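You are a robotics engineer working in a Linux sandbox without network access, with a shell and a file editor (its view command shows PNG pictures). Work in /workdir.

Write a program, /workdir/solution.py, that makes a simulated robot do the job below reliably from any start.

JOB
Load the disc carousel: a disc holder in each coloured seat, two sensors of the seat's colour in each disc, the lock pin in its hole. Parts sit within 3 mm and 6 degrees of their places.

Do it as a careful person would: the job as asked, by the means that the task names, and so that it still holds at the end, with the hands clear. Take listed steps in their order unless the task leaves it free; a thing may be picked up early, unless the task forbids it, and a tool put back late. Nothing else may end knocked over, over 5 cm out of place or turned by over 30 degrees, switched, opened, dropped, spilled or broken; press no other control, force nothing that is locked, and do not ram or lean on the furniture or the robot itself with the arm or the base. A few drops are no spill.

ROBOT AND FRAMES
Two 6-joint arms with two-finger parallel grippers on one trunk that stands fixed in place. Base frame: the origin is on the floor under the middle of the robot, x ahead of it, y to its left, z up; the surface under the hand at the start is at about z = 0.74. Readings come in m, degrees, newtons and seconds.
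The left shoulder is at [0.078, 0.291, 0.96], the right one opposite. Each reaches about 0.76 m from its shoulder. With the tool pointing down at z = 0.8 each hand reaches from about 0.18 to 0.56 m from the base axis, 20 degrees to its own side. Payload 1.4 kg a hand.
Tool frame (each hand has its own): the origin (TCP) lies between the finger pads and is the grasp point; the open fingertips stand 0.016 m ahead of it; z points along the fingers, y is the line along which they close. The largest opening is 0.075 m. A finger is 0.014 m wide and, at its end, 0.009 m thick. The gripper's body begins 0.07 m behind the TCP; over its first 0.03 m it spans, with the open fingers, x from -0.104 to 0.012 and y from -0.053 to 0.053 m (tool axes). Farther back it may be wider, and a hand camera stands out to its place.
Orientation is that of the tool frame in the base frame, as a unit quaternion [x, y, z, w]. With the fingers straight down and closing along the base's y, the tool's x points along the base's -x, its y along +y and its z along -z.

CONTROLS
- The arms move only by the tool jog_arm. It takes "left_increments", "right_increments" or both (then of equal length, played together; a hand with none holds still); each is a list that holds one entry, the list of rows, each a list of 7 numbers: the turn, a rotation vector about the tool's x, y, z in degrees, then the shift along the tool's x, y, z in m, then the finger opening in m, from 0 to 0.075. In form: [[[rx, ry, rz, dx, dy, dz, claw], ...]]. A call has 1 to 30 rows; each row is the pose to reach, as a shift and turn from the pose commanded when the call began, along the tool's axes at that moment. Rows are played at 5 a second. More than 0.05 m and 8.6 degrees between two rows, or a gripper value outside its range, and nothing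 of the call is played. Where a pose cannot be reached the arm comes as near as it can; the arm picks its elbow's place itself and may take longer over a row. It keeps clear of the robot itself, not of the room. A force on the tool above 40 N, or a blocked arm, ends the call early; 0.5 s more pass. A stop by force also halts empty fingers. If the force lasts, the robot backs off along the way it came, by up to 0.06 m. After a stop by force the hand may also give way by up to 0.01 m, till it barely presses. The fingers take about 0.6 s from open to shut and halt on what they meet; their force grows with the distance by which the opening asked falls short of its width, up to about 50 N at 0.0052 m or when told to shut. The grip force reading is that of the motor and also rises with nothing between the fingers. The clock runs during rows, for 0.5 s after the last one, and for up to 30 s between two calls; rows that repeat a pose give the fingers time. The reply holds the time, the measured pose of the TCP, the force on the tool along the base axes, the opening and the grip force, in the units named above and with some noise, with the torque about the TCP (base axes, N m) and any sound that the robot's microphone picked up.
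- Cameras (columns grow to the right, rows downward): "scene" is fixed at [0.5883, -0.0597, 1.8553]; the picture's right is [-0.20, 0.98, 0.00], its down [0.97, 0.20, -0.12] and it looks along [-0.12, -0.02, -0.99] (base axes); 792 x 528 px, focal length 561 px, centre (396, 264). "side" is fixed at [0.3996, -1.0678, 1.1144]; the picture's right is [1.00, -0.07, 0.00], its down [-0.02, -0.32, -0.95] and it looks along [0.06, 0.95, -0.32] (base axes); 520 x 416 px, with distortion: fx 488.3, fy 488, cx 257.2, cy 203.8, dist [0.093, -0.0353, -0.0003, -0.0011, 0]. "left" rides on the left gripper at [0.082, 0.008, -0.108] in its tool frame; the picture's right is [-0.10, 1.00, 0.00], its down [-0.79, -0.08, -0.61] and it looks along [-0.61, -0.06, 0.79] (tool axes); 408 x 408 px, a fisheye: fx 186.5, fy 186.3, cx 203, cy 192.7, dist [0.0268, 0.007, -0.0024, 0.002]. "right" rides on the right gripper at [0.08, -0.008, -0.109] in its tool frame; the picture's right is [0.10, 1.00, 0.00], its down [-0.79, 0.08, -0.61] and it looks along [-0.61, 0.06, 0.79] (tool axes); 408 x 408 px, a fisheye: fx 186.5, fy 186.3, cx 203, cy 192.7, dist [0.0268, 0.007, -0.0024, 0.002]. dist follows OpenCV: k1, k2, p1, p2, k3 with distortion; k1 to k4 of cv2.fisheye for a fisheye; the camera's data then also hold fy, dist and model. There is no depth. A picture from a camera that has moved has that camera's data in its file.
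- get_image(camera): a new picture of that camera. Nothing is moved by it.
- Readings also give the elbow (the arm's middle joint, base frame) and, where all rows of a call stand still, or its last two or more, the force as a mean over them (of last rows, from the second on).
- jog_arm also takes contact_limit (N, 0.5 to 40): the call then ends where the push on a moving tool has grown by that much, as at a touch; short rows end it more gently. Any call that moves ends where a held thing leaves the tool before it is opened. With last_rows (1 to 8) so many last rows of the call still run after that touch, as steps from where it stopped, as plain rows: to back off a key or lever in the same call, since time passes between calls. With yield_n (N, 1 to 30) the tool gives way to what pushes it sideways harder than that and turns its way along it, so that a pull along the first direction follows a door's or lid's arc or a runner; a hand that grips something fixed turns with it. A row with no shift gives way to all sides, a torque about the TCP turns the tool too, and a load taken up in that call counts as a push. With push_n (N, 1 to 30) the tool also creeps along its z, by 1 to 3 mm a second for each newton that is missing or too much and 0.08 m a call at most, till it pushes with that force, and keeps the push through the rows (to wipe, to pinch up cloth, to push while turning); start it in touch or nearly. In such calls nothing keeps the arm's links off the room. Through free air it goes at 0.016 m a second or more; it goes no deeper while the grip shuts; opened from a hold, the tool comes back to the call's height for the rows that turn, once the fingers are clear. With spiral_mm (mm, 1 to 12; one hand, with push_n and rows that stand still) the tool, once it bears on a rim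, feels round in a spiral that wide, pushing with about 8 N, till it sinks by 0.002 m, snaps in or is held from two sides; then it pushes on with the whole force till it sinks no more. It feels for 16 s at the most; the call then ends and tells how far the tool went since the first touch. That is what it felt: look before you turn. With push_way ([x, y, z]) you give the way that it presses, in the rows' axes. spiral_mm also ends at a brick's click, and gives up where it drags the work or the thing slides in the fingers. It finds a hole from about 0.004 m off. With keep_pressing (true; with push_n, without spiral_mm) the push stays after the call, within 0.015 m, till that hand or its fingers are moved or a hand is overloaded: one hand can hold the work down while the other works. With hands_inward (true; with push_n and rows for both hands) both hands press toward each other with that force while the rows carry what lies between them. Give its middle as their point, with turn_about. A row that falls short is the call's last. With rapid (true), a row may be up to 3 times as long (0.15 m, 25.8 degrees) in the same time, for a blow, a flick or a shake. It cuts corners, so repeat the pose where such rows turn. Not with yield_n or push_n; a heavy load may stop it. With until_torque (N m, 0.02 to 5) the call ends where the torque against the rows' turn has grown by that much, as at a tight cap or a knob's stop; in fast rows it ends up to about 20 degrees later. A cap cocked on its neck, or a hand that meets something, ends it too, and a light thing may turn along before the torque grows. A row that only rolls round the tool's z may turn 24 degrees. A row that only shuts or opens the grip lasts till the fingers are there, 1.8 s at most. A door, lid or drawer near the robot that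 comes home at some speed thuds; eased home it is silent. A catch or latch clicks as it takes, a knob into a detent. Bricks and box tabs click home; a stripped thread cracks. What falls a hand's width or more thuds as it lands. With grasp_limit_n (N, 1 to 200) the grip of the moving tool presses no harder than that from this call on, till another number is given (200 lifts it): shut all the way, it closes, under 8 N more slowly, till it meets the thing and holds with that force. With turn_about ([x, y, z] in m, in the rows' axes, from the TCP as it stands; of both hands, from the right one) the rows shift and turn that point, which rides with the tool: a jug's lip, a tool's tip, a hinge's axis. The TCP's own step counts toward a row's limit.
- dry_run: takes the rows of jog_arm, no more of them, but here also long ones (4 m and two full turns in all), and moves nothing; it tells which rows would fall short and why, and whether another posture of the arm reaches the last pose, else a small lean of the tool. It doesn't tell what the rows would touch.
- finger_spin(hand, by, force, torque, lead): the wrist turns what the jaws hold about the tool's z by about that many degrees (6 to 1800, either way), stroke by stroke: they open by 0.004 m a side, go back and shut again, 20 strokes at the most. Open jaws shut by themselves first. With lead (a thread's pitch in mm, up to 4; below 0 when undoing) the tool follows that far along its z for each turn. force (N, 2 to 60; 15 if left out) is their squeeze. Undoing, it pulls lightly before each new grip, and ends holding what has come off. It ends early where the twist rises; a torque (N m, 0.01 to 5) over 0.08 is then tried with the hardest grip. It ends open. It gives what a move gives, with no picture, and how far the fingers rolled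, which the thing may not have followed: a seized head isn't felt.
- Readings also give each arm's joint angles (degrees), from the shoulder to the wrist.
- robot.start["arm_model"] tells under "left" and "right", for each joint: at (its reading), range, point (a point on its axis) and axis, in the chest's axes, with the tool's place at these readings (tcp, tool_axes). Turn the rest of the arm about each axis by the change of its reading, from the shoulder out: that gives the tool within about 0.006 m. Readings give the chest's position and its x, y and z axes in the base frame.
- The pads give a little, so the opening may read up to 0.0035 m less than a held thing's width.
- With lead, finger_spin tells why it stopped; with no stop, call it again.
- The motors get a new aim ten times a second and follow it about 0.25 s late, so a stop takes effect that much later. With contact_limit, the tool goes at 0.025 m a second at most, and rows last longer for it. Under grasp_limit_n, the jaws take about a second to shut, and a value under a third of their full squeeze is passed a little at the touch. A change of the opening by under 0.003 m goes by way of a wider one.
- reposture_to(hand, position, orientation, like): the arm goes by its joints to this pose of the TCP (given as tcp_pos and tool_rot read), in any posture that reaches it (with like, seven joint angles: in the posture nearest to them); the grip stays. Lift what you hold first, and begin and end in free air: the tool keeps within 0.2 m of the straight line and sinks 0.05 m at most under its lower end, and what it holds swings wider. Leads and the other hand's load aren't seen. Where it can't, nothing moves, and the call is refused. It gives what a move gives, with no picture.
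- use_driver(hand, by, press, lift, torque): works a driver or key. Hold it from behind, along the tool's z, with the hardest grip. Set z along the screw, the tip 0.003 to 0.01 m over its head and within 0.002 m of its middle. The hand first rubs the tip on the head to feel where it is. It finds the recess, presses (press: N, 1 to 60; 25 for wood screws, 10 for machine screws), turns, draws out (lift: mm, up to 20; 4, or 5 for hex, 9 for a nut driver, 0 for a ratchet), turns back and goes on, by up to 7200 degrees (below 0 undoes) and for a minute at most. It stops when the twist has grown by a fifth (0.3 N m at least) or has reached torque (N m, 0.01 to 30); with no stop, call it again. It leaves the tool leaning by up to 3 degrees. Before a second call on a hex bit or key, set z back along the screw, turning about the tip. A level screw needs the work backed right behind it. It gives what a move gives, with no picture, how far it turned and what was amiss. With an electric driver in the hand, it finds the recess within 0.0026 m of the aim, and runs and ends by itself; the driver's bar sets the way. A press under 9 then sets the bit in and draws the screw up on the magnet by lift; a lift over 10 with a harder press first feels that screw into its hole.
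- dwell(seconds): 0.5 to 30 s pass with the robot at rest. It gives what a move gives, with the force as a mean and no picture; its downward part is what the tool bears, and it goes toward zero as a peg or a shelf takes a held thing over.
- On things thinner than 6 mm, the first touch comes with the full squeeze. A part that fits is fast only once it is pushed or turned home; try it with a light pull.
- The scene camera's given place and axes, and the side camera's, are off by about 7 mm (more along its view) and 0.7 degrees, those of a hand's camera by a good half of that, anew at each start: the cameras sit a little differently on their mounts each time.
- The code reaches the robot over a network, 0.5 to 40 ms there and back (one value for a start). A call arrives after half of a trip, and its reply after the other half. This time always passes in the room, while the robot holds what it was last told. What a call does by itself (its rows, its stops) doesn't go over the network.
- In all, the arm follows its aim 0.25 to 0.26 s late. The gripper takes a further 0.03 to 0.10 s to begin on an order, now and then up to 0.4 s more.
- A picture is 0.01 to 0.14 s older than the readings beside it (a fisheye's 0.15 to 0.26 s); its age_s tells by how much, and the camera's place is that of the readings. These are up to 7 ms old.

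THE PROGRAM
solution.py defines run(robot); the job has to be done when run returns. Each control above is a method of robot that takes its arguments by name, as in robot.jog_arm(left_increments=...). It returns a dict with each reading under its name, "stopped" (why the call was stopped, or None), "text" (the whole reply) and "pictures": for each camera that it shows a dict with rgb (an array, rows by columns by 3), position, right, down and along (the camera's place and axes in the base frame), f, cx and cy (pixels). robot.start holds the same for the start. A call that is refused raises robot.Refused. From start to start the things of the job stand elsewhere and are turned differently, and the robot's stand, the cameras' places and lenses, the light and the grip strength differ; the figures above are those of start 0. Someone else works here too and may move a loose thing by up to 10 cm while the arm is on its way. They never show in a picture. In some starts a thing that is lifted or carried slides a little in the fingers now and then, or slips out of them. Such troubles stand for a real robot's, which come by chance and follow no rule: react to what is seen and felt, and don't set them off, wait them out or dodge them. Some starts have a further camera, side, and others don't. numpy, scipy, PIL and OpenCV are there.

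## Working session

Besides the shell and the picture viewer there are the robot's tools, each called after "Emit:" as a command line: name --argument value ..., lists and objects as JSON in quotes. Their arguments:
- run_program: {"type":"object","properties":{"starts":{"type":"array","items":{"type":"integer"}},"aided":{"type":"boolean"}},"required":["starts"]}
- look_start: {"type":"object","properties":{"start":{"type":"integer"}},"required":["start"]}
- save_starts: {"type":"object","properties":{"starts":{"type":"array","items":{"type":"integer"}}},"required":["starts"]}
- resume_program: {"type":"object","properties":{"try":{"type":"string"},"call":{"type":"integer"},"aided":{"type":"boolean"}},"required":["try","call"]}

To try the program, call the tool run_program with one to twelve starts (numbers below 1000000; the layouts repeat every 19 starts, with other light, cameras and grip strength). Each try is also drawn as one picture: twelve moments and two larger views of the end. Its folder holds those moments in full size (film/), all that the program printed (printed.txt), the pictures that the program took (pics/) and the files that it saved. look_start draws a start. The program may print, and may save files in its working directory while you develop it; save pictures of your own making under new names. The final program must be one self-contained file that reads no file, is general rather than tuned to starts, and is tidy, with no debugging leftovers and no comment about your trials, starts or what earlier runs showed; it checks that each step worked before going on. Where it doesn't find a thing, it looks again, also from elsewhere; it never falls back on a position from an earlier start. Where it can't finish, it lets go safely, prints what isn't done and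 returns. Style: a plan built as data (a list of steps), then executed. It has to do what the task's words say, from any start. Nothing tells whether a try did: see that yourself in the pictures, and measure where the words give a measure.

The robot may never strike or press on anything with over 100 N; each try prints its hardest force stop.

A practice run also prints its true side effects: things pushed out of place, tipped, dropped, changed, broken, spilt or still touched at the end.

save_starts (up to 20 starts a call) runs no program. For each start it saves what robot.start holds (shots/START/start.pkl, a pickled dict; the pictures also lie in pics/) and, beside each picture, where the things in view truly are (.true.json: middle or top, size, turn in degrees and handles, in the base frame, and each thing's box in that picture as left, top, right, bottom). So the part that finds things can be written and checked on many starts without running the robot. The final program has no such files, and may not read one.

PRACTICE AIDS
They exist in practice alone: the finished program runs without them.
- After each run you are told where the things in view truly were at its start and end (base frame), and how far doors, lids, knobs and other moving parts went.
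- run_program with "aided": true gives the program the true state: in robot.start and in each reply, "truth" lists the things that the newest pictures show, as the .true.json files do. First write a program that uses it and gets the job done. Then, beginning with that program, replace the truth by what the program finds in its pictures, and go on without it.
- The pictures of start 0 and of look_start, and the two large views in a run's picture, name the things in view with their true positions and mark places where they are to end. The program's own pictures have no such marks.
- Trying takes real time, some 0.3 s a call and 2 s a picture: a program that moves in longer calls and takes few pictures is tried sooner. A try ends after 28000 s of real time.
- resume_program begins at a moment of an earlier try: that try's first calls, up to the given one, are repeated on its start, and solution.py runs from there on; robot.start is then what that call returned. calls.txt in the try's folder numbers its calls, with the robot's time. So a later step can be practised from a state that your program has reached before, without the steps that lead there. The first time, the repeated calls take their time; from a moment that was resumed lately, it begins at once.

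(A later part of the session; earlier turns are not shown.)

```bash
cd /workdir; ls; ls runs | tail -20; grep "look r" runs/040_start92/log.txt | head -40; wc src/*
```

```text
dev
pics
runs
shots
solution.py
src
start0
tmp
039_start68
039_start69
039_start70
039_start73
039_start74
039_start75
039_start76
039_start77
040_start65
040_start73
040_start78
040_start79
040_start80
040_start81
040_start83
040_start84
040_start86
040_start90
040_start91
040_start92
  36   look r True 426 1.0 tip moved [10.2 -1.3 2.3] q [31, 24, 86, 83, 89, 0]
  40   look r True 393 0.99 tip moved [1.0 -4.4 -3.5] q [47, 6, 113, 56, 94, 59]
  44   look r True 455 0.99 tip moved [3.4 2.1 2.5] q [35, -5, 127, 26, 89, -1]
  48   look r True 392 0.99 tip moved [0.1 -2.7 -0.1] q [24, 7, 112, 57, 88, -64]
  52   look r True 365 0.97 tip moved [0.5 0.4 0.3] q [-7, 21, 94, 62, 75, -86]
  56   look r True 166 1.0 tip moved [1.3 -0.8 0.4] q [-45, 20, 89, 77, 90, 0]
  63   look r True 441 1.0 tip moved [-0.2 0.8 -0.8] q [53, 19, 101, 62, 89, -1]
  67   look r True 435 1.0 tip moved [0.8 -0.6 0.2] q [44, 14, 107, 58, 91, -40]
  71   look r True 368 1.0 tip moved [-0.4 0.3 0.4] q [61, 13, 107, 59, 88, 37]
  75   look r True 180 1.0 tip moved [-2.7 -3.0 -2.7] q [24, 60, 32, 80, 90, -1]
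  79   look r True 353 1.01 tip moved [0.0 1.7 3.5] q [20, 59, 33, 80, 90, -43]
  83   look r True 221 1.0 tip moved [0.7 -1.2 -1.7] q [29, 60, 30, 82, 89, 40]
  87   look r True 511 1.0 tip moved [-0.1 1.5 0.7] q [-23, 37, 82, 84, 91, -1]
  91   look r True 495 0.98 tip moved [-0.1 -0.0 -0.2] q [-32, 29, 94, 74, 102, -32]
  95   look r True 467 0.99 tip moved [0.1 -0.4 0.1] q [-15, 29, 94, 74, 78, 31]
 115   look r True 113 0.99 tip moved [0.4 -0.2 -1.1] q [-8, 56, 40, 82, 90, -1]
 119   look r True 316 1.0 tip moved [1.3 0.4 0.4] q [-14, 53, 45, 79, 90, -42]
 123   look r True 44 1.0 tip moved [0.5 -0.5 0.2] q [-3, 53, 45, 80, 90, 40]
 127   look r True 77 1.0 tip moved [-3.1 -1.1 -6.1] q [12, 61, 30, 76, 89, -1]
 131   look r True 425 1.0 tip moved [1.0 1.3 1.1] q [6, 57, 37, 82, 90, -43]
 135   look r True 81 1.03 tip moved [1.5 -0.9 3.3] q [16, 58, 34, 75, 89, 41]
 155   look r False 0 0.0 tip moved [0.6 -0.0 -0.5] q [-65, 34, 78, 66, 91, -1]
 159   look r False 0 0.0 tip moved [0.3 -0.1 0.1] q [-71, 32, 80, 65, 92, -41]
 163   look r False 0 0.0 tip moved [-0.2 -0.2 0.0] q [-59, 33, 79, 65, 91, 40]
 183   look r False 0 0.0 tip moved [0.8 -1.1 5.1] q [-37, 61, 29, 66, 90, -1]
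 187   look r False 0 0.0 tip moved [0.0 -0.0 -1.5] q [-41, 59, 35, 63, 92, -43]
 191   look r False 0 0.0 tip moved [0.4 -0.6 -0.2] q [-33, 59, 35, 64, 89, 41]
 212   look r True 285 0.98 tip moved [-0.3 -0.6 -0.4] q [39, 67, 36, 74, 89, 82]
 215   look r True 206 0.94 tip moved [0.5 -0.2 -0.1] q [39, 68, 43, 66, 89, 82]
 221   look r True 196 0.89 tip moved [-0.4 -0.1 -0.1] q [39, 68, 45, 63, 89, 82]
 227   look r True 325 1.0 tip moved [0.1 0.5 -0.3] q [29, 41, 79, 57, 90, -17]
 230   look r True 311 0.99 tip moved [-0.7 0.2 0.3] q [29, 42, 82, 53, 89, -17]
 235   look r True 267 0.98 tip moved [0.3 -0.9 0.4] q [29, 43, 82, 52, 89, -17]
 239   look r True 363 0.9 tip moved [0.7 0.1 -0.7] q [29, 41, 78, 58, 89, -17]
 246   look r True 382 1.0 tip moved [0.7 0.3 0.6] q [53, 17, 102, 62, 89, -2]
 250   look r True 374 1.0 tip moved [-0.5 0.2 -0.1] q [44, 13, 108, 58, 90, -40]
 254   look r True 370 1.0 tip moved [0.3 -0.1 0.5] q [61, 12, 108, 58, 88, 37]
 258   look r True 140 1.0 tip moved [-0.7 0.4 -0.1] q [24, 59, 32, 79, 89, -1]
 262   look r True 285 1.0 tip moved [-0.2 0.5 -0.2] q [20, 59, 32, 80, 90, -43]
 266   look r True 160 1.01 tip moved [1.2 -0.1 0.7] q [29, 57, 35, 78, 89, 40]
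   320   1808  13421 src/p1_shapes.py
   524   3417  27201 src/p2_vision.py
   441   2925  24666 src/p3_arm.py
   274   2245  16606 src/p4_plan.py
   600   3689  30374 src/p5_job.py
  2159  14084 112268 total
```

```bash
cd /workdir; cat src/p2_vision.py
```

```text
# ---------------------------------------------------------------- pictures

def camera_pose(picture):
    axes = np.c_[picture["right"], picture["down"], picture["along"]]
    return pose(Rotation.from_matrix(axes).as_matrix(), picture["position"])


class View:
    """A picture, its camera's pose, and which of its pixels are hidden."""

    def __init__(self, picture, frame):
        self.lens, self.frame, self.located = picture, frame, False
        self.rgb = picture["rgb"].astype(np.float32)
        self.border = np.zeros(self.rgb.shape[:2], np.uint8)
        if picture.get("model") == "fisheye":
            rows, columns = np.indices(self.border.shape)
            self.border[np.hypot(columns - picture["cx"], rows - picture["cy"]) > 1.16 * picture["f"]] = 1
        self.hidden = self.border.copy()

    def pixels(self, points):
        """Where points given in the camera's frame show."""
        lens, across, depth = self.lens, points[..., :2], points[..., 2:]
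        focal = np.array([lens["f"], lens.get("fy", lens["f"])])
        centre = np.array([lens["cx"], lens["cy"]])
        if lens.get("model") != "fisheye":
            return focal * across / np.maximum(depth, MM) + centre - 0.5
        radius = np.hypot(across[..., :1], across[..., 1:]) + 1e-12
        angle = np.minimum(np.arctan2(radius, depth), 1.6)
        return focal * across / radius * angle * np.polyval([*lens["dist"][::-1], 1], angle ** 2) + centre

    def project(self, points):
        return self.pixels((points - self.frame[:3, 3]) @ self.frame[:3, :3])

    def cover(self, solids):
        """A mask of the pixels of convex solids, each given by its corners."""
        mask = np.zeros_like(self.hidden)
        for corners in solids:
            if ((corners - self.frame[:3, 3]) @ self.frame[:3, 2]).max() > 0:
                outline = cv2.convexHull(np.rint(self.project(corners) * 16).astype(np.int32))
                cv2.fillConvexPoly(mask, outline, 1, shift=4)
        return mask

    def sample(self, pixels, hidden):
        """The colours at pixels, and whether they are in sight."""
        if not pixels.size:
            return np.zeros(pixels.shape[:2] + (3,)), np.zeros(pixels.shape[:2], bool)
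        pixels = pixels.astype(np.float32)
        colours = cv2.remap(self.rgb, pixels, None, cv2.INTER_CUBIC)
        return colours, cv2.remap(hidden, pixels, None, cv2.INTER_NEAREST, borderValue=1) == 0

    def plan(self, low, high, height, step):
        """A level plane's grid points and their pixels; rows run along x."""
        x, y = [np.arange(a, b, step) for a, b in zip(low, high)]
        grid = np.stack(np.broadcast_arrays(x[:, None], y[None, :], height), -1)
        return grid, self.project(grid)


def hand_solids(tool, opening):
    fingers = finger_points(FINGER, opening)
    pieces = [finger[k:k + 2].reshape(-1, 3) for finger in fingers for k in range(len(FINGER) - 1)]
    return [moved(tool, piece) for piece in pieces + [BODY]]


def ring_solids(colour):
    inner, outer = SEAT.points[::6], RING.points[::6]
    return [moved(SEATS[colour], np.array([(*rim[k - n], z) for rim in (inner, outer) for n in (0, 1)
                                           for z in (0, SEAT_DEPTH)])) for k in range(len(inner))]


# ---------------------------------------------------------------- edges

# An edge is a row: point, direction along it, direction outward, and the tint that fades outward.
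BRIGHT, WARM = unit(np.ones(3)), unit(np.array([1.0, 0.0, -1.0]))


def tint_of(colour):
    paint = SORTS[colour].paint
    return -BRIGHT if paint is None else unit(paint - np.mean(paint))


def edge_rows(points, along, outward, tint):
    return np.stack(np.broadcast_arrays(points, along, outward, tint), 1)


def level_edges(points, heights, normals, tint):
    outward = np.c_[normals, np.zeros(len(normals))]
    return edge_rows(np.c_[points, heights], np.cross(Z, outward), outward, tint)


def moved_edges(frame, edges):
    edges = edges.copy()
    edges[:, :3] = edges[:, :3] @ frame[:3, :3].T
    edges[:, 0] += frame[:3, 3]
    return edges


def solid_edges(section, low, high, eye, tint):
    """The outline of a prism as it is seen from a point."""
    facing = ((eye[:2] - section.points) * section.normals).sum(1) > 0
    foot, top = [level_edges(section.points, np.full(len(facing), z), section.normals, tint) for z in (low, high)]
    foot[:, 2], top[facing, 2] = -Z, Z
    edges = [foot[::3][facing[::3]], top[::3][facing[::3] != (eye[2] > high)]]
    heights = np.arange(low + 2 * MM, high - 1.5 * MM, 2.5 * MM)
    for index in np.flatnonzero(facing != np.roll(facing, 1)):
        points = np.c_[np.tile(section.points[index], (len(heights), 1)), heights]
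        side = unit(np.cross(np.r_[eye[:2] - section.points[index], 0], Z))
        edges.append(edge_rows(points, Z, side * np.sign(side[:2] @ section.points[index]), tint))
    return np.concatenate(edges)


def pocket_edges(section, low, high, eye, tint):
    """The outline of what is seen of a pocket's floor; the tint is the floor's."""
    near = ((eye[:2] - section.points) * section.normals).sum(1) > 0
    own, other = np.where(near, high, low), np.where(near, low, high)
    through = eye[:2] + (section.points - eye[:2]) * ((eye[2] - other) / (eye[2] - own))[:, None]
    seen = section.gap(through) < -np.where(near, 0.1, 0.05) * (high - low)
    return level_edges(section.points, own, section.normals, tint)[::3][seen[::3]]


def seat_edges(eye):
    """The edges of the five coloured rings and of the black ring round the lock's hole."""
    edges = []
    for colour, seat in SEATS.items():
        local = moved(inverse(seat), eye[None])[0]
        ring = solid_edges(RING, 5 * MM, 6.4 * MM, local, tint_of(colour))
        floor = pocket_edges(SEAT, 3.6 * MM, 5.5 * MM, local, -tint_of(colour))
        edges.append(moved_edges(seat, np.concatenate([ring, floor])))
    for section, tint in ((LOCK_RING, -BRIGHT), (LOCK_HOLE, BRIGHT)):
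        heights = np.full(len(section.points), LOCK_DEPTH + 0.3 * MM)
        edges.append(moved_edges(LOCK, level_edges(section.points, heights, section.normals, tint)[::6]))
    return np.concatenate(edges)


def detail_edges(kind, eye):
    """The edges that tell which way up a part is: its stem, or a disc's mark and slots."""
    if kind.stem:
        edges = solid_edges(kind.stem, 0, kind.head_low, eye, WARM)
        return edges[edges[:, 0, 2] < kind.head_low]
    mark = solid_edges(MARK, 0, 0, moved(inverse(MARK_PLACE), eye[None])[0], BRIGHT)
    edges = [moved_edges(MARK_PLACE, mark[mark[:, 2, 0] < 0.5])]
    for slot in SLOTS.values():
        local = moved(inverse(slot), eye[None])[0]
        edges.append(moved_edges(slot, pocket_edges(SLOT, 0.3 * MM, SLOT_DEPTH - 0.8 * MM, local, BRIGHT))[::2])
    return np.concatenate(edges)[:None if eye[2] > 2 * DISC_HEIGHT else 0]


def head_edges(colour, eye, seated=False):
    """The outline of a part's head in the part's frame, for an eye given in that frame."""
    kind = SORTS[colour].kind
    edges = solid_edges(kind.head, kind.head_low, kind.head_top, eye, tint_of(colour))
    x, y, z = edges[:, 0].T
    marked = (x > DISC.flat - MM) & (np.abs(y) < 12.5 * MM) & (z > kind.head_low) & (eye[2] > 0)
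    return edges[~marked & ~(seated & (z < kind.head_top))] if kind is DISC_KIND else edges


def all_edges(colour, eye, seated=False):
    return np.concatenate([head_edges(colour, eye, seated), detail_edges(SORTS[colour].kind, eye)])


def part_edges(colour, eye, seated=False):
    """The edges of a part that show on any ground."""
    return (head_edges if SORTS[colour].kind.stem else all_edges)(colour, eye, seated)


def finger_edges(opening):
    """The outline of the fingers as the hand's camera sees it, in the tool frame."""
    heights = np.arange(13, -42, -2.5) * MM
    near, far, thickness = [np.interp(-heights, -FINGER[:, 0], column) for column in FINGER[:, 1:].T]
    outer = np.c_[near, opening / 2 + thickness, heights]
    inner = np.c_[far, np.full(len(far), opening / 2), heights][heights > -28 * MM]
    tip = np.array([[near[0], opening / 2 + 1.2 * MM, FINGER[0, 0]]])
    edges = np.concatenate([edge_rows(outer, np.gradient(outer, axis=0), Y, -BRIGHT),
                            edge_rows(inner, np.gradient(inner, axis=0), -Y, -BRIGHT),
                            edge_rows(tip, Y, Z, -BRIGHT)])
    mirrored = edges.copy()
    mirrored[:, :3, 1] *= -1
    return np.concatenate([edges, mirrored])


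def trace(view, hidden, frame, edges, reach):
    """Look across each edge, up to reach pixels, for the fall of its tint.

    The frame is the edges' in the camera's. Gives the edges' points that were found,
    the pixels and normals at which they were, and how many edges were in sight.
    """
    points = moved(frame, edges[:, 0])
    start = view.pixels(points)
    along, outward = [view.pixels(points + 1e-5 * unit(edges[:, k]) @ frame[:3, :3].T) - start
                      for k in (1, 2)]
    normals = unit(along[:, ::-1] * (1, -1))
    normals *= np.sign((normals * outward).sum(1, keepdims=True))
    offsets = np.arange(-reach - 2, reach + 2.01, 0.25)
    colours, seen = view.sample(start[:, None] + offsets[:, None] * normals[:, None], hidden)
    tinted = (colours * edges[:, None, 3]).sum(-1)
    fall = -4 * ndimage.gaussian_filter1d(tinted, 2.5, axis=1, order=1)
    seen = ndimage.minimum_filter1d(seen.astype(np.uint8), 13, axis=1) > 0
    peaks = (fall >= np.roll(fall, 1, 1)) & (fall >= np.roll(fall, -1, 1)) & (fall > 4) & seen
    merit = np.where(peaks & (np.abs(offsets) <= reach), fall / (1 + (offsets / reach) ** 2), 0)
    found = np.flatnonzero(merit.max(1) > 0)
    best = merit[found].argmax(1)
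    before, at, after = [fall[found, best + k] for k in (-1, 0, 1)]
    offset = offsets[best] + 0.125 * (before - after) / (before - 2 * at + after - 1e-9)
    pixels = start[found] + offset[:, None] * normals[found]
    return edges[found, 0], pixels, normals[found], seen[:, len(offsets) // 2].sum()


Fit = namedtuple("Fit", "steps information matched seen share")


def fit_edges(sights, spread, reaches):
    """The six-vector, near zero by the given spread, that lays edges on their pictures.

    A sight is a view, its hidden pixels, a function from six-vectors to the edges' frames
    in the camera's frame, and a function from the eye's place in that frame to the edges.
    """
    spread = np.diag(spread) if np.ndim(spread) == 1 else spread
    state, probes = np.zeros(6), np.vstack([np.zeros(6), 1e-6 * np.eye(6)])
    for reach in reaches:
        traces = []
        for view, hidden, frames, edges in sights:
            frame = frames(spread @ state)
            traces.append(trace(view, hidden, frame, edges(inverse(frame)[:3, 3]), reach))
        for _ in range(3):
            misses = np.hstack([((view.pixels(moved(frames(spread @ state + probes), points))
                                  - pixels) * normals).sum(-1)
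                                for (view, _, frames, _), (points, pixels, normals, _) in zip(sights, traces)])
            miss, slopes = misses[0], (misses[1:] - misses[0]) / 1e-6
            tolerance = reach / 4
            weights = 1 / (tolerance ** 2 + miss ** 2) / 4
            information = (slopes * weights) @ slopes.T
            state = state - np.linalg.solve(spread.T @ information @ spread + np.eye(6),
                                            spread.T @ (slopes @ (weights * miss)) + state)
    matched, seen = (np.abs(miss) < 0.8).sum(), sum(traced[3] for traced in traces)
    return Fit(spread @ state, information, matched, seen, matched / max(seen, 1))


def fit_part(sights, colour, frame, spread, reaches, seated=False, edges=part_edges):
    """A part's frame fitted to its edges in some views, each given with its hidden pixels.

    The spread is along and about the part's own axes.
    """
    sights = [(view, hidden, lambda steps, relative=inverse(view.frame) @ frame: relative @ nudge(steps),
               lambda eye: edges(colour, eye, seated)) for view, hidden, *_ in sights]
    fit = fit_edges(sights, np.array(spread), reaches)
    return frame @ nudge(fit.steps), fit


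# ---------------------------------------------------------------- finding things

def peak_of(scores):
    return np.unravel_index(scores.argmax(), scores.shape)


def round_kernel(inner, outer, step):
    span = np.arange(-round(outer / step), round(outer / step) + 1) * step
    radius = np.hypot(span[:, None], span[None, :])
    kernel = ((radius >= inner) & (radius <= outer)).astype(np.float32)
    return kernel / kernel.sum()


def find_seats(view, centre, half, yaws):
    """The carousel's frame, roughly, from where the five coloured rings show."""
    step = 3 * MM
    grid, pixels = view.plan(np.subtract(centre, half), np.add(centre, half), RING_TOP, step)
    colours, seen = view.sample(pixels, view.hidden)
    rings = {}
    for colour in SEATS:
        tinted = (colours @ tint_of(colour) * seen).astype(np.float32)
        band, inside, outside = [cv2.filter2D(tinted, -1, round_kernel(a * MM, b * MM, step))
                                 for a, b in ((29.5, 37.5), (0, 25), (40, 44))]
        rings[colour] = np.sqrt(np.maximum(band - (inside + outside) / 2, 0))
    best = (-1, None)
    for yaw in yaws:
        scores = sum(ndimage.shift(rings[colour], -(turn(Z, yaw) @ seat[:3, 3])[:2] / step, order=0)
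                     for colour, seat in SEATS.items())
        if scores.max() > best[0]:
            best = (scores.max(), standing(*grid[peak_of(scores)][:2], 0, yaw))
    return best[1]


def table_colour(view, hidden):
    """The table's colour in a view."""
    _, pixels = view.plan((-0.17, -0.5), (0.2, 0.5), 0, 8 * MM)
    colours, seen = view.sample(pixels, hidden)
    colours = colours[seen & (colours.min(-1) > 50)]
    if len(colours) < 50:
        return np.array([140.0, 160.0, 175.0])
    warmth = colours[:, 0] / colours[:, 2]
    return np.median(colours[warmth <= np.percentile(warmth, 60)], 0)


def likeness(colours, table, colour):
    """How well pixels agree with a sort of part, or with the table: from 0 to 1."""
    relative = (np.maximum(colours, 0) + 4) / (table + 4)
    red, green, blue = np.moveaxis(relative, -1, 0)
    brightness = (red + green + blue) / 3
    chroma = ((2 * red - green - blue) / np.sqrt(6) + 1j * (green - blue) / np.sqrt(2)) / brightness
    if colour in ("table", "black"):
        plain = np.clip(3 - np.abs(chroma) / 0.04, 0, 1) * np.clip((brightness - 0.4) / 0.15, 0, 1)
        dark = np.clip((0.9 - brightness) / 0.12, 0, 1) * np.clip(5 - np.abs(chroma) / 0.1, 0, 1)
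        return plain if colour == "table" else dark * (1 - plain)
    sort = SORTS[colour]
    off_hue = np.abs(np.angle(chroma * np.exp(-1j * sort.hue * DEG))) / DEG
    leeway = 11 if abs(sort.hue) < 45 else 22
    return np.clip(np.abs(chroma) / sort.saturation * 4 - 1.3, 0, 1) * np.clip(2 - off_hue / leeway, 0, 1)


def dark_within(view, mask):
    """The broad dark patches of a view that lie within a mask."""
    dark = mask & (likeness(view.rgb, table_colour(view, view.hidden | mask), "black") > 0.2)
    return cv2.dilate(cv2.erode(dark, np.ones((5, 5))), np.ones((9, 9)))


def within(view, pixels, corners):
    """How far pixels belong to a convex solid: from 0 to 1."""
    outline = cv2.convexHull(view.project(corners).astype(np.float32))[:, 0]
    normals = unit(np.roll(outline, -1, 0) - outline)[:, ::-1] * (1, -1)
    return np.clip(0.5 - (pixels @ normals.T - (outline * normals).sum(1)).max(1, initial=-np.inf), 0, 1)


def overlap(view, hidden, table, colour, frames):
    """How well a part at each of some frames explains the colours round its head: from 0 to 1."""
    kind, centre = SORTS[colour].kind, Part(colour, frames[0]).head
    half = kind.head.half.max() + 12 * MM
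    _, pixels = view.plan(centre[:2] - half, centre[:2] + half, centre[2], half / 20)
    colours, seen = view.sample(pixels, hidden)
    alike = likeness(colours, table, colour)[seen]
    scores = []
    for frame in frames:
        inside = within(view, pixels[seen], moved(frame, kind.head.prism(kind.head_low, kind.head_top)))
        if kind.stem and (view.frame - frame)[:3, 3] @ frame[:3, 2] < kind.head_low:
            inside *= 1 - within(view, pixels[seen], moved(frame, kind.stem.prism(0, kind.head_low)))
        scores.append(np.minimum(inside, alike).sum() / (np.maximum(inside, alike).sum() + 1e-6))
    return np.array(scores) * min(1.0, seen.mean() / 0.6)


def mark_yaw(view, hidden, frame):
    """The yaw at which a disc's white mark and slots show best."""
    yaws = np.arange(0, 360, 4) * DEG
    mark = box_points((23, -9, 20), (24, 9, 20), (2, 7, 1))
    beside = np.vstack([box_points((19, side * 16, 20), (21, side * 17, 20), (2, 2, 1)) for side in (-1, 1)]
                       + [box_points((-23.5, -9, 20), (-25, 9, 20), (2, 5, 1)),
                          box_points((0, -20, 20), (0, 20, 20), (1, 9, 1))])
    frames = pose(turn(Z, yaws), frame[:3, 3])
    levels = []
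    for points in (mark, beside):
        colours, seen = view.sample(view.project(moved(frames, points)), hidden)
        levels.append((colours.min(-1) * seen).sum(1) / np.maximum(seen.sum(1), 4))
    return yaws[np.argmax(levels[0] - levels[1])]


def examine(view, hidden, table, colour, frame):
    """The part that stands about at a frame, fitted to its outline."""
    kind = SORTS[colour].kind
    ray = view.frame[:3, 3] - frame[:3, 3]
    grain, steep = np.linalg.norm(ray) / view.lens["f"], max(unit(ray)[2], 0.05)
    reach, error = np.clip(4 * MM / grain, 2, 6), (grain + (1 - steep) * (1 if view.located else 4) * MM) / steep
    if kind is DISC_KIND:
        frame = standing(*frame[:3, 3], mark_yaw(view, hidden, frame))
        frame, _ = fit_part([(view, hidden)], colour, frame, (4 * MM, 4 * MM, 0, 0, 0, 0), (reach, 2))
        frame = standing(*frame[:3, 3], mark_yaw(view, hidden, frame))
    elif kind is SENSOR_KIND:
        frames = [standing(*frame[:3, 3], yaw) for yaw in np.arange(0, 180, 12) * DEG]
        frame = frames[overlap(view, hidden, table, colour, frames).argmax()]
    spread = (3 * MM, 3 * MM, 0, 0, 0, 0 if kind is PIN_KIND else 10 * DEG)
    frame, fit = fit_part([(view, hidden)], colour, frame, spread, (reach, 2.5, 2, 1.5))
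    return Part(colour, frame, error, overlap(view, hidden, table, colour, [frame])[0] * np.sqrt(fit.share), view)


def bare(view, hidden, table, points):
    """The share of some points at which a view shows the bare table."""
    colours, seen = view.sample(view.project(points)[None], hidden)
    return (likeness(colours, table, "table") * seen).mean()


def vanished(view, hidden, table, part):
    """Whether a view shows the bare table where a part's head should be."""
    core = part.kind.head.prism(part.kind.head_low, part.kind.head_top) * (0.6, 0.6, 1)
    return bare(view, hidden, table, moved(part.frame, core)) > 0.7


def find_parts(view, hidden, table, colour, low, high):
    """The parts of a colour that stand on the table within a rectangle, with how well each matches."""
    kind, step, rim, parts = SORTS[colour].kind, 2 * MM, 50 * MM, []
    grid, pixels = view.plan(np.subtract(low, rim), np.add(high, rim), head_of(kind)[2], step)
    colours, seen = view.sample(pixels, hidden)
    size, alike = kind.head.half.max(), likeness(colours, table, colour) * seen
    inside, around = round_kernel(0, size, step), round_kernel(size + 6 * MM, size + 16 * MM, step)
    scores = cv2.GaussianBlur(cv2.filter2D(alike, -1, inside) - cv2.filter2D(alike, -1, around), (0, 0), 1.5)
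    scores *= cv2.filter2D(likeness(colours, table, "table") * seen, -1, around) > 0.2
    scores *= ((grid[..., :2] > low) & (grid[..., :2] < high)).all(-1)
    while len(parts) < SORTS[colour].count + 2 and scores.max() > 0.25:
        centre = grid[peak_of(scores)]
        scores[np.linalg.norm(grid - centre, axis=-1) < 1.6 * size] = 0
        parts.append(examine(view, hidden, table, colour, standing(*centre[:2])))
    return parts


def find_blobs(sights, colour, low, high, heights):
    """Places at some heights at which several views agree on a part's colour.

    A sight is a view, its hidden pixels and the table's colour in it.
    """
    step, size = 3 * MM, SORTS[colour].kind.head.half.mean()
    kernels = round_kernel(0, size, step), round_kernel(size + 9 * MM, size + 18 * MM, step)
    grids, scores = [], []
    for height in np.arange(*heights, step):
        score = 0
        for view, hidden, table in sights:
            grid, pixels = view.plan(low, high, height, step)
            colours, seen = view.sample(pixels, hidden)
            alike, seen = likeness(colours, table, colour) * seen, np.float32(seen)
            inside, around = [cv2.filter2D(alike, -1, kernel) / np.maximum(cv2.filter2D(seen, -1, kernel), 0.6)
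                              for kernel in kernels]
            score = score + np.maximum(inside - around, 0) / len(sights)
        grids.append(grid)
        scores.append(cv2.GaussianBlur(score, (0, 0), 1))
    grids, scores, blobs = np.array(grids), ndimage.gaussian_filter1d(scores, 1, axis=0, mode="nearest"), []
    while len(blobs) < 3 and scores.max() > 0.22:
        blobs.append(grids[peak_of(scores)])
        scores[np.linalg.norm((grids - blobs[-1])[..., :2], axis=-1) < 2 * size] = 0
    return blobs


def detail(sights, part):
    """How clearly the details of a part show, whatever lies behind them: from 0 to 1."""
    levels = [0.4] * 10
    for view, hidden, _ in sights:
        edges = detail_edges(part.kind, (inverse(part.frame) @ view.frame)[:3, 3])
        sides = edges[:, 0] + np.array([-1.3, 1.3])[:, None, None] * MM * edges[:, 2]
        (inner, outer), seen = view.sample(view.project(moved(part.frame, sides)), hidden)
        levels.extend(np.tanh(np.linalg.norm(inner - outer, axis=1) / 35)[seen.all(0)])
    return np.mean(levels)


def examine_stray(sights, colour, head, obstacles):
    """The part whose head is about at a place, lying level or leaning on whatever is there."""
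    def fitted(frame, level, reaches=(5, 4, 3, 2, 1.5), edges=all_edges):
        spread = np.kron(np.eye(2), frame[:3, :3].T) @ np.diag([5 * MM] * 3 + [12 * DEG * (not level)] * 2 + [12 * DEG])
        spread[:3, 3:] = np.cross(head_of(kind), spread[3:, 3:], axis=0)
        return fit_part(sights, colour, frame, spread, reaches, edges=edges)[0]

    def rolled(frame):
        frames = frame @ pose(turn(Z, np.arange(0, 360, 10) * DEG))
        scores = sum(overlap(*sight, colour, frames) for sight in sights)
        return frames[np.argmax(scores + [detail(sights, Part(colour, frame)) for frame in frames])]

    def made_level(frame):
        up, about = frame[2, :3], pose(position=head_of(kind))
        side = np.eye(3)[np.abs(up).argmax()] * np.sign(up)
        if kind is not SENSOR_KIND and not side[2]:
            side = unit(up * (1, 1, 0))
        return frame @ about @ pose(Rotation.align_vectors([up], [side])[0].as_matrix()) @ inverse(about)

    def clues(frame):
        stem = moved(frame, np.linspace(3 * MM * Z, kind.height / 3 * Z, 4))
        return (detail(sights, Part(colour, frame)) - 0.6 - np.mean([bare(*sight, stem) for sight in sights])) / 2

    def judged(frame, level):
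        rims = [kind.bulk.prism(z, kind.height - z) for z in np.linspace(0, kind.height / 2, 4)]
        bulk = moved(frame, np.vstack(rims))
        lowest, gap = bulk[:, 2].min(), least_gaps(bulk[None], obstacles)[0]
        if level and lowest < 4 * MM:
            frame, gap = lifted(frame, -lowest), min(gap, 0)
        matches = sorted(overlap(*sight, colour, [frame])[0] for sight in sights)[len(sights) // 3:]
        share = fit_part(sights, colour, frame, np.zeros(6), (1.5,))[1].share
        unsound = max(gap - 3 * MM, -gap - 7 * MM, -lowest - 3 * MM, 0) / (20 * MM) + 0.1 * (not level)
        return Part(colour, frame, MM, np.mean(matches) * np.sqrt(share) + clues(frame) - unsound)

    kind, parts = SORTS[colour].kind, []
    attitudes = np.array([turn(Z, heading) @ turn(Y, tilt * 30 * DEG) @ turn(Z, roll * DEG)
                          for tilt, count in enumerate((1, 6, 10, 16, 10, 6, 1))
                          for heading in np.arange(count) * 360 / count * DEG
                          for roll in range(0, 180 if kind is SENSOR_KIND else 1, 30)])
    frames = pose(attitudes, head - attitudes @ head_of(kind))
    scores = np.mean([overlap(*sight, colour, frames) for sight in sights], 0) + [*map(clues, frames)]
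    scores += np.abs(attitudes[:, 2, 2]) > 0.99
    for _ in range(6 if kind is DISC_KIND else 12):
        frame = frames[scores.argmax()]
        scores[frames[:, :3, 2] @ frame[:3, 2] > 0.8] = -np.inf
        frame = fitted(frame, True, (9, 7, 5), head_edges)
        frame = fitted(rolled(frame) if kind is DISC_KIND else frame, False)
        parts += [judged(frame, False), judged(fitted(made_level(frame), True), True)]
    return max(parts, key=lambda part: part.match)


def find_card(view):
    """The frame at the middle of the instruction card's foot: the straight edge at which the free table ends."""
    step, hidden = 2 * MM, view.hidden | view.cover([PLATE.prism(0, RING_TOP)])
    grid, pixels = view.plan((0.1, -0.5), (0.4, 0.5), 0, step)
    colours, seen = view.sample(pixels, hidden)
    other = seen & (likeness(colours, table_colour(view, hidden), "table") < 0.5)
    edge, (rows, columns) = ndimage.gaussian_filter1d(np.float32(other), 1.5, axis=0, order=1), np.indices(other.shape)
    yaws, scores = np.arange(-25, 25, 0.4) * DEG, []
    for yaw in yaws:
        along = ndimage.map_coordinates(edge, [rows - np.tan(yaw) * grid[..., 1] / step, columns], order=0)
        scores.append(ndimage.uniform_filter1d(along, round(CARD_WIDTH * np.cos(yaw) / step), mode="constant"))
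    yaw, row, column = peak_of(np.array(scores))
    x, y, _ = grid[row, column]
    return standing(x - np.tan(yaws[yaw]) * y, y, 0, yaws[yaw])


def find_floor(view):
    """Where the floor shows beyond the table's near edge, as tiles at the table's height."""
    hidden = view.hidden | view.cover([PLATE.prism(0, RING_TOP)])
    grid, pixels = view.plan((-0.4, -0.45), (-0.1, 0.45), 0, 2 * MM)
    colours, seen = view.sample(pixels, hidden)
    table = likeness(colours, table_colour(view, hidden), "table") * seen
    edge = grid[(table.sum(1) > 0.4 * seen.sum(1)).argmax(), 0, 0]
    return [box_points((-200, y, 0), (2, y + 40, 0), (2, 2, 1)) + edge * X for y in range(-720, 720, 40)]


def locate_carousel(picture):
    """The scene camera's view in the carousel's frame, and that frame in the base frame."""
    table = standing(0, 0, TABLE_HEIGHT)
    view = View(picture, inverse(table) @ camera_pose(picture))
    rough = find_seats(view, (0.42, 0.0), (0.36, 0.5), np.arange(-180, 180, 3) * DEG)
    relative = inverse(view.frame) @ rough
    sight = (view, view.hidden, lambda steps: relative @ nudge(steps), seat_edges)
    fit = fit_edges([sight], np.array([6 * MM, 6 * MM, 0, 0, 0, 3 * DEG]), (4, 3, 2, 2))
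    view.frame = inverse(relative @ nudge(fit.steps))
    return (view, table @ rough @ nudge(fit.steps)) if fit.matched > 120 else None
```

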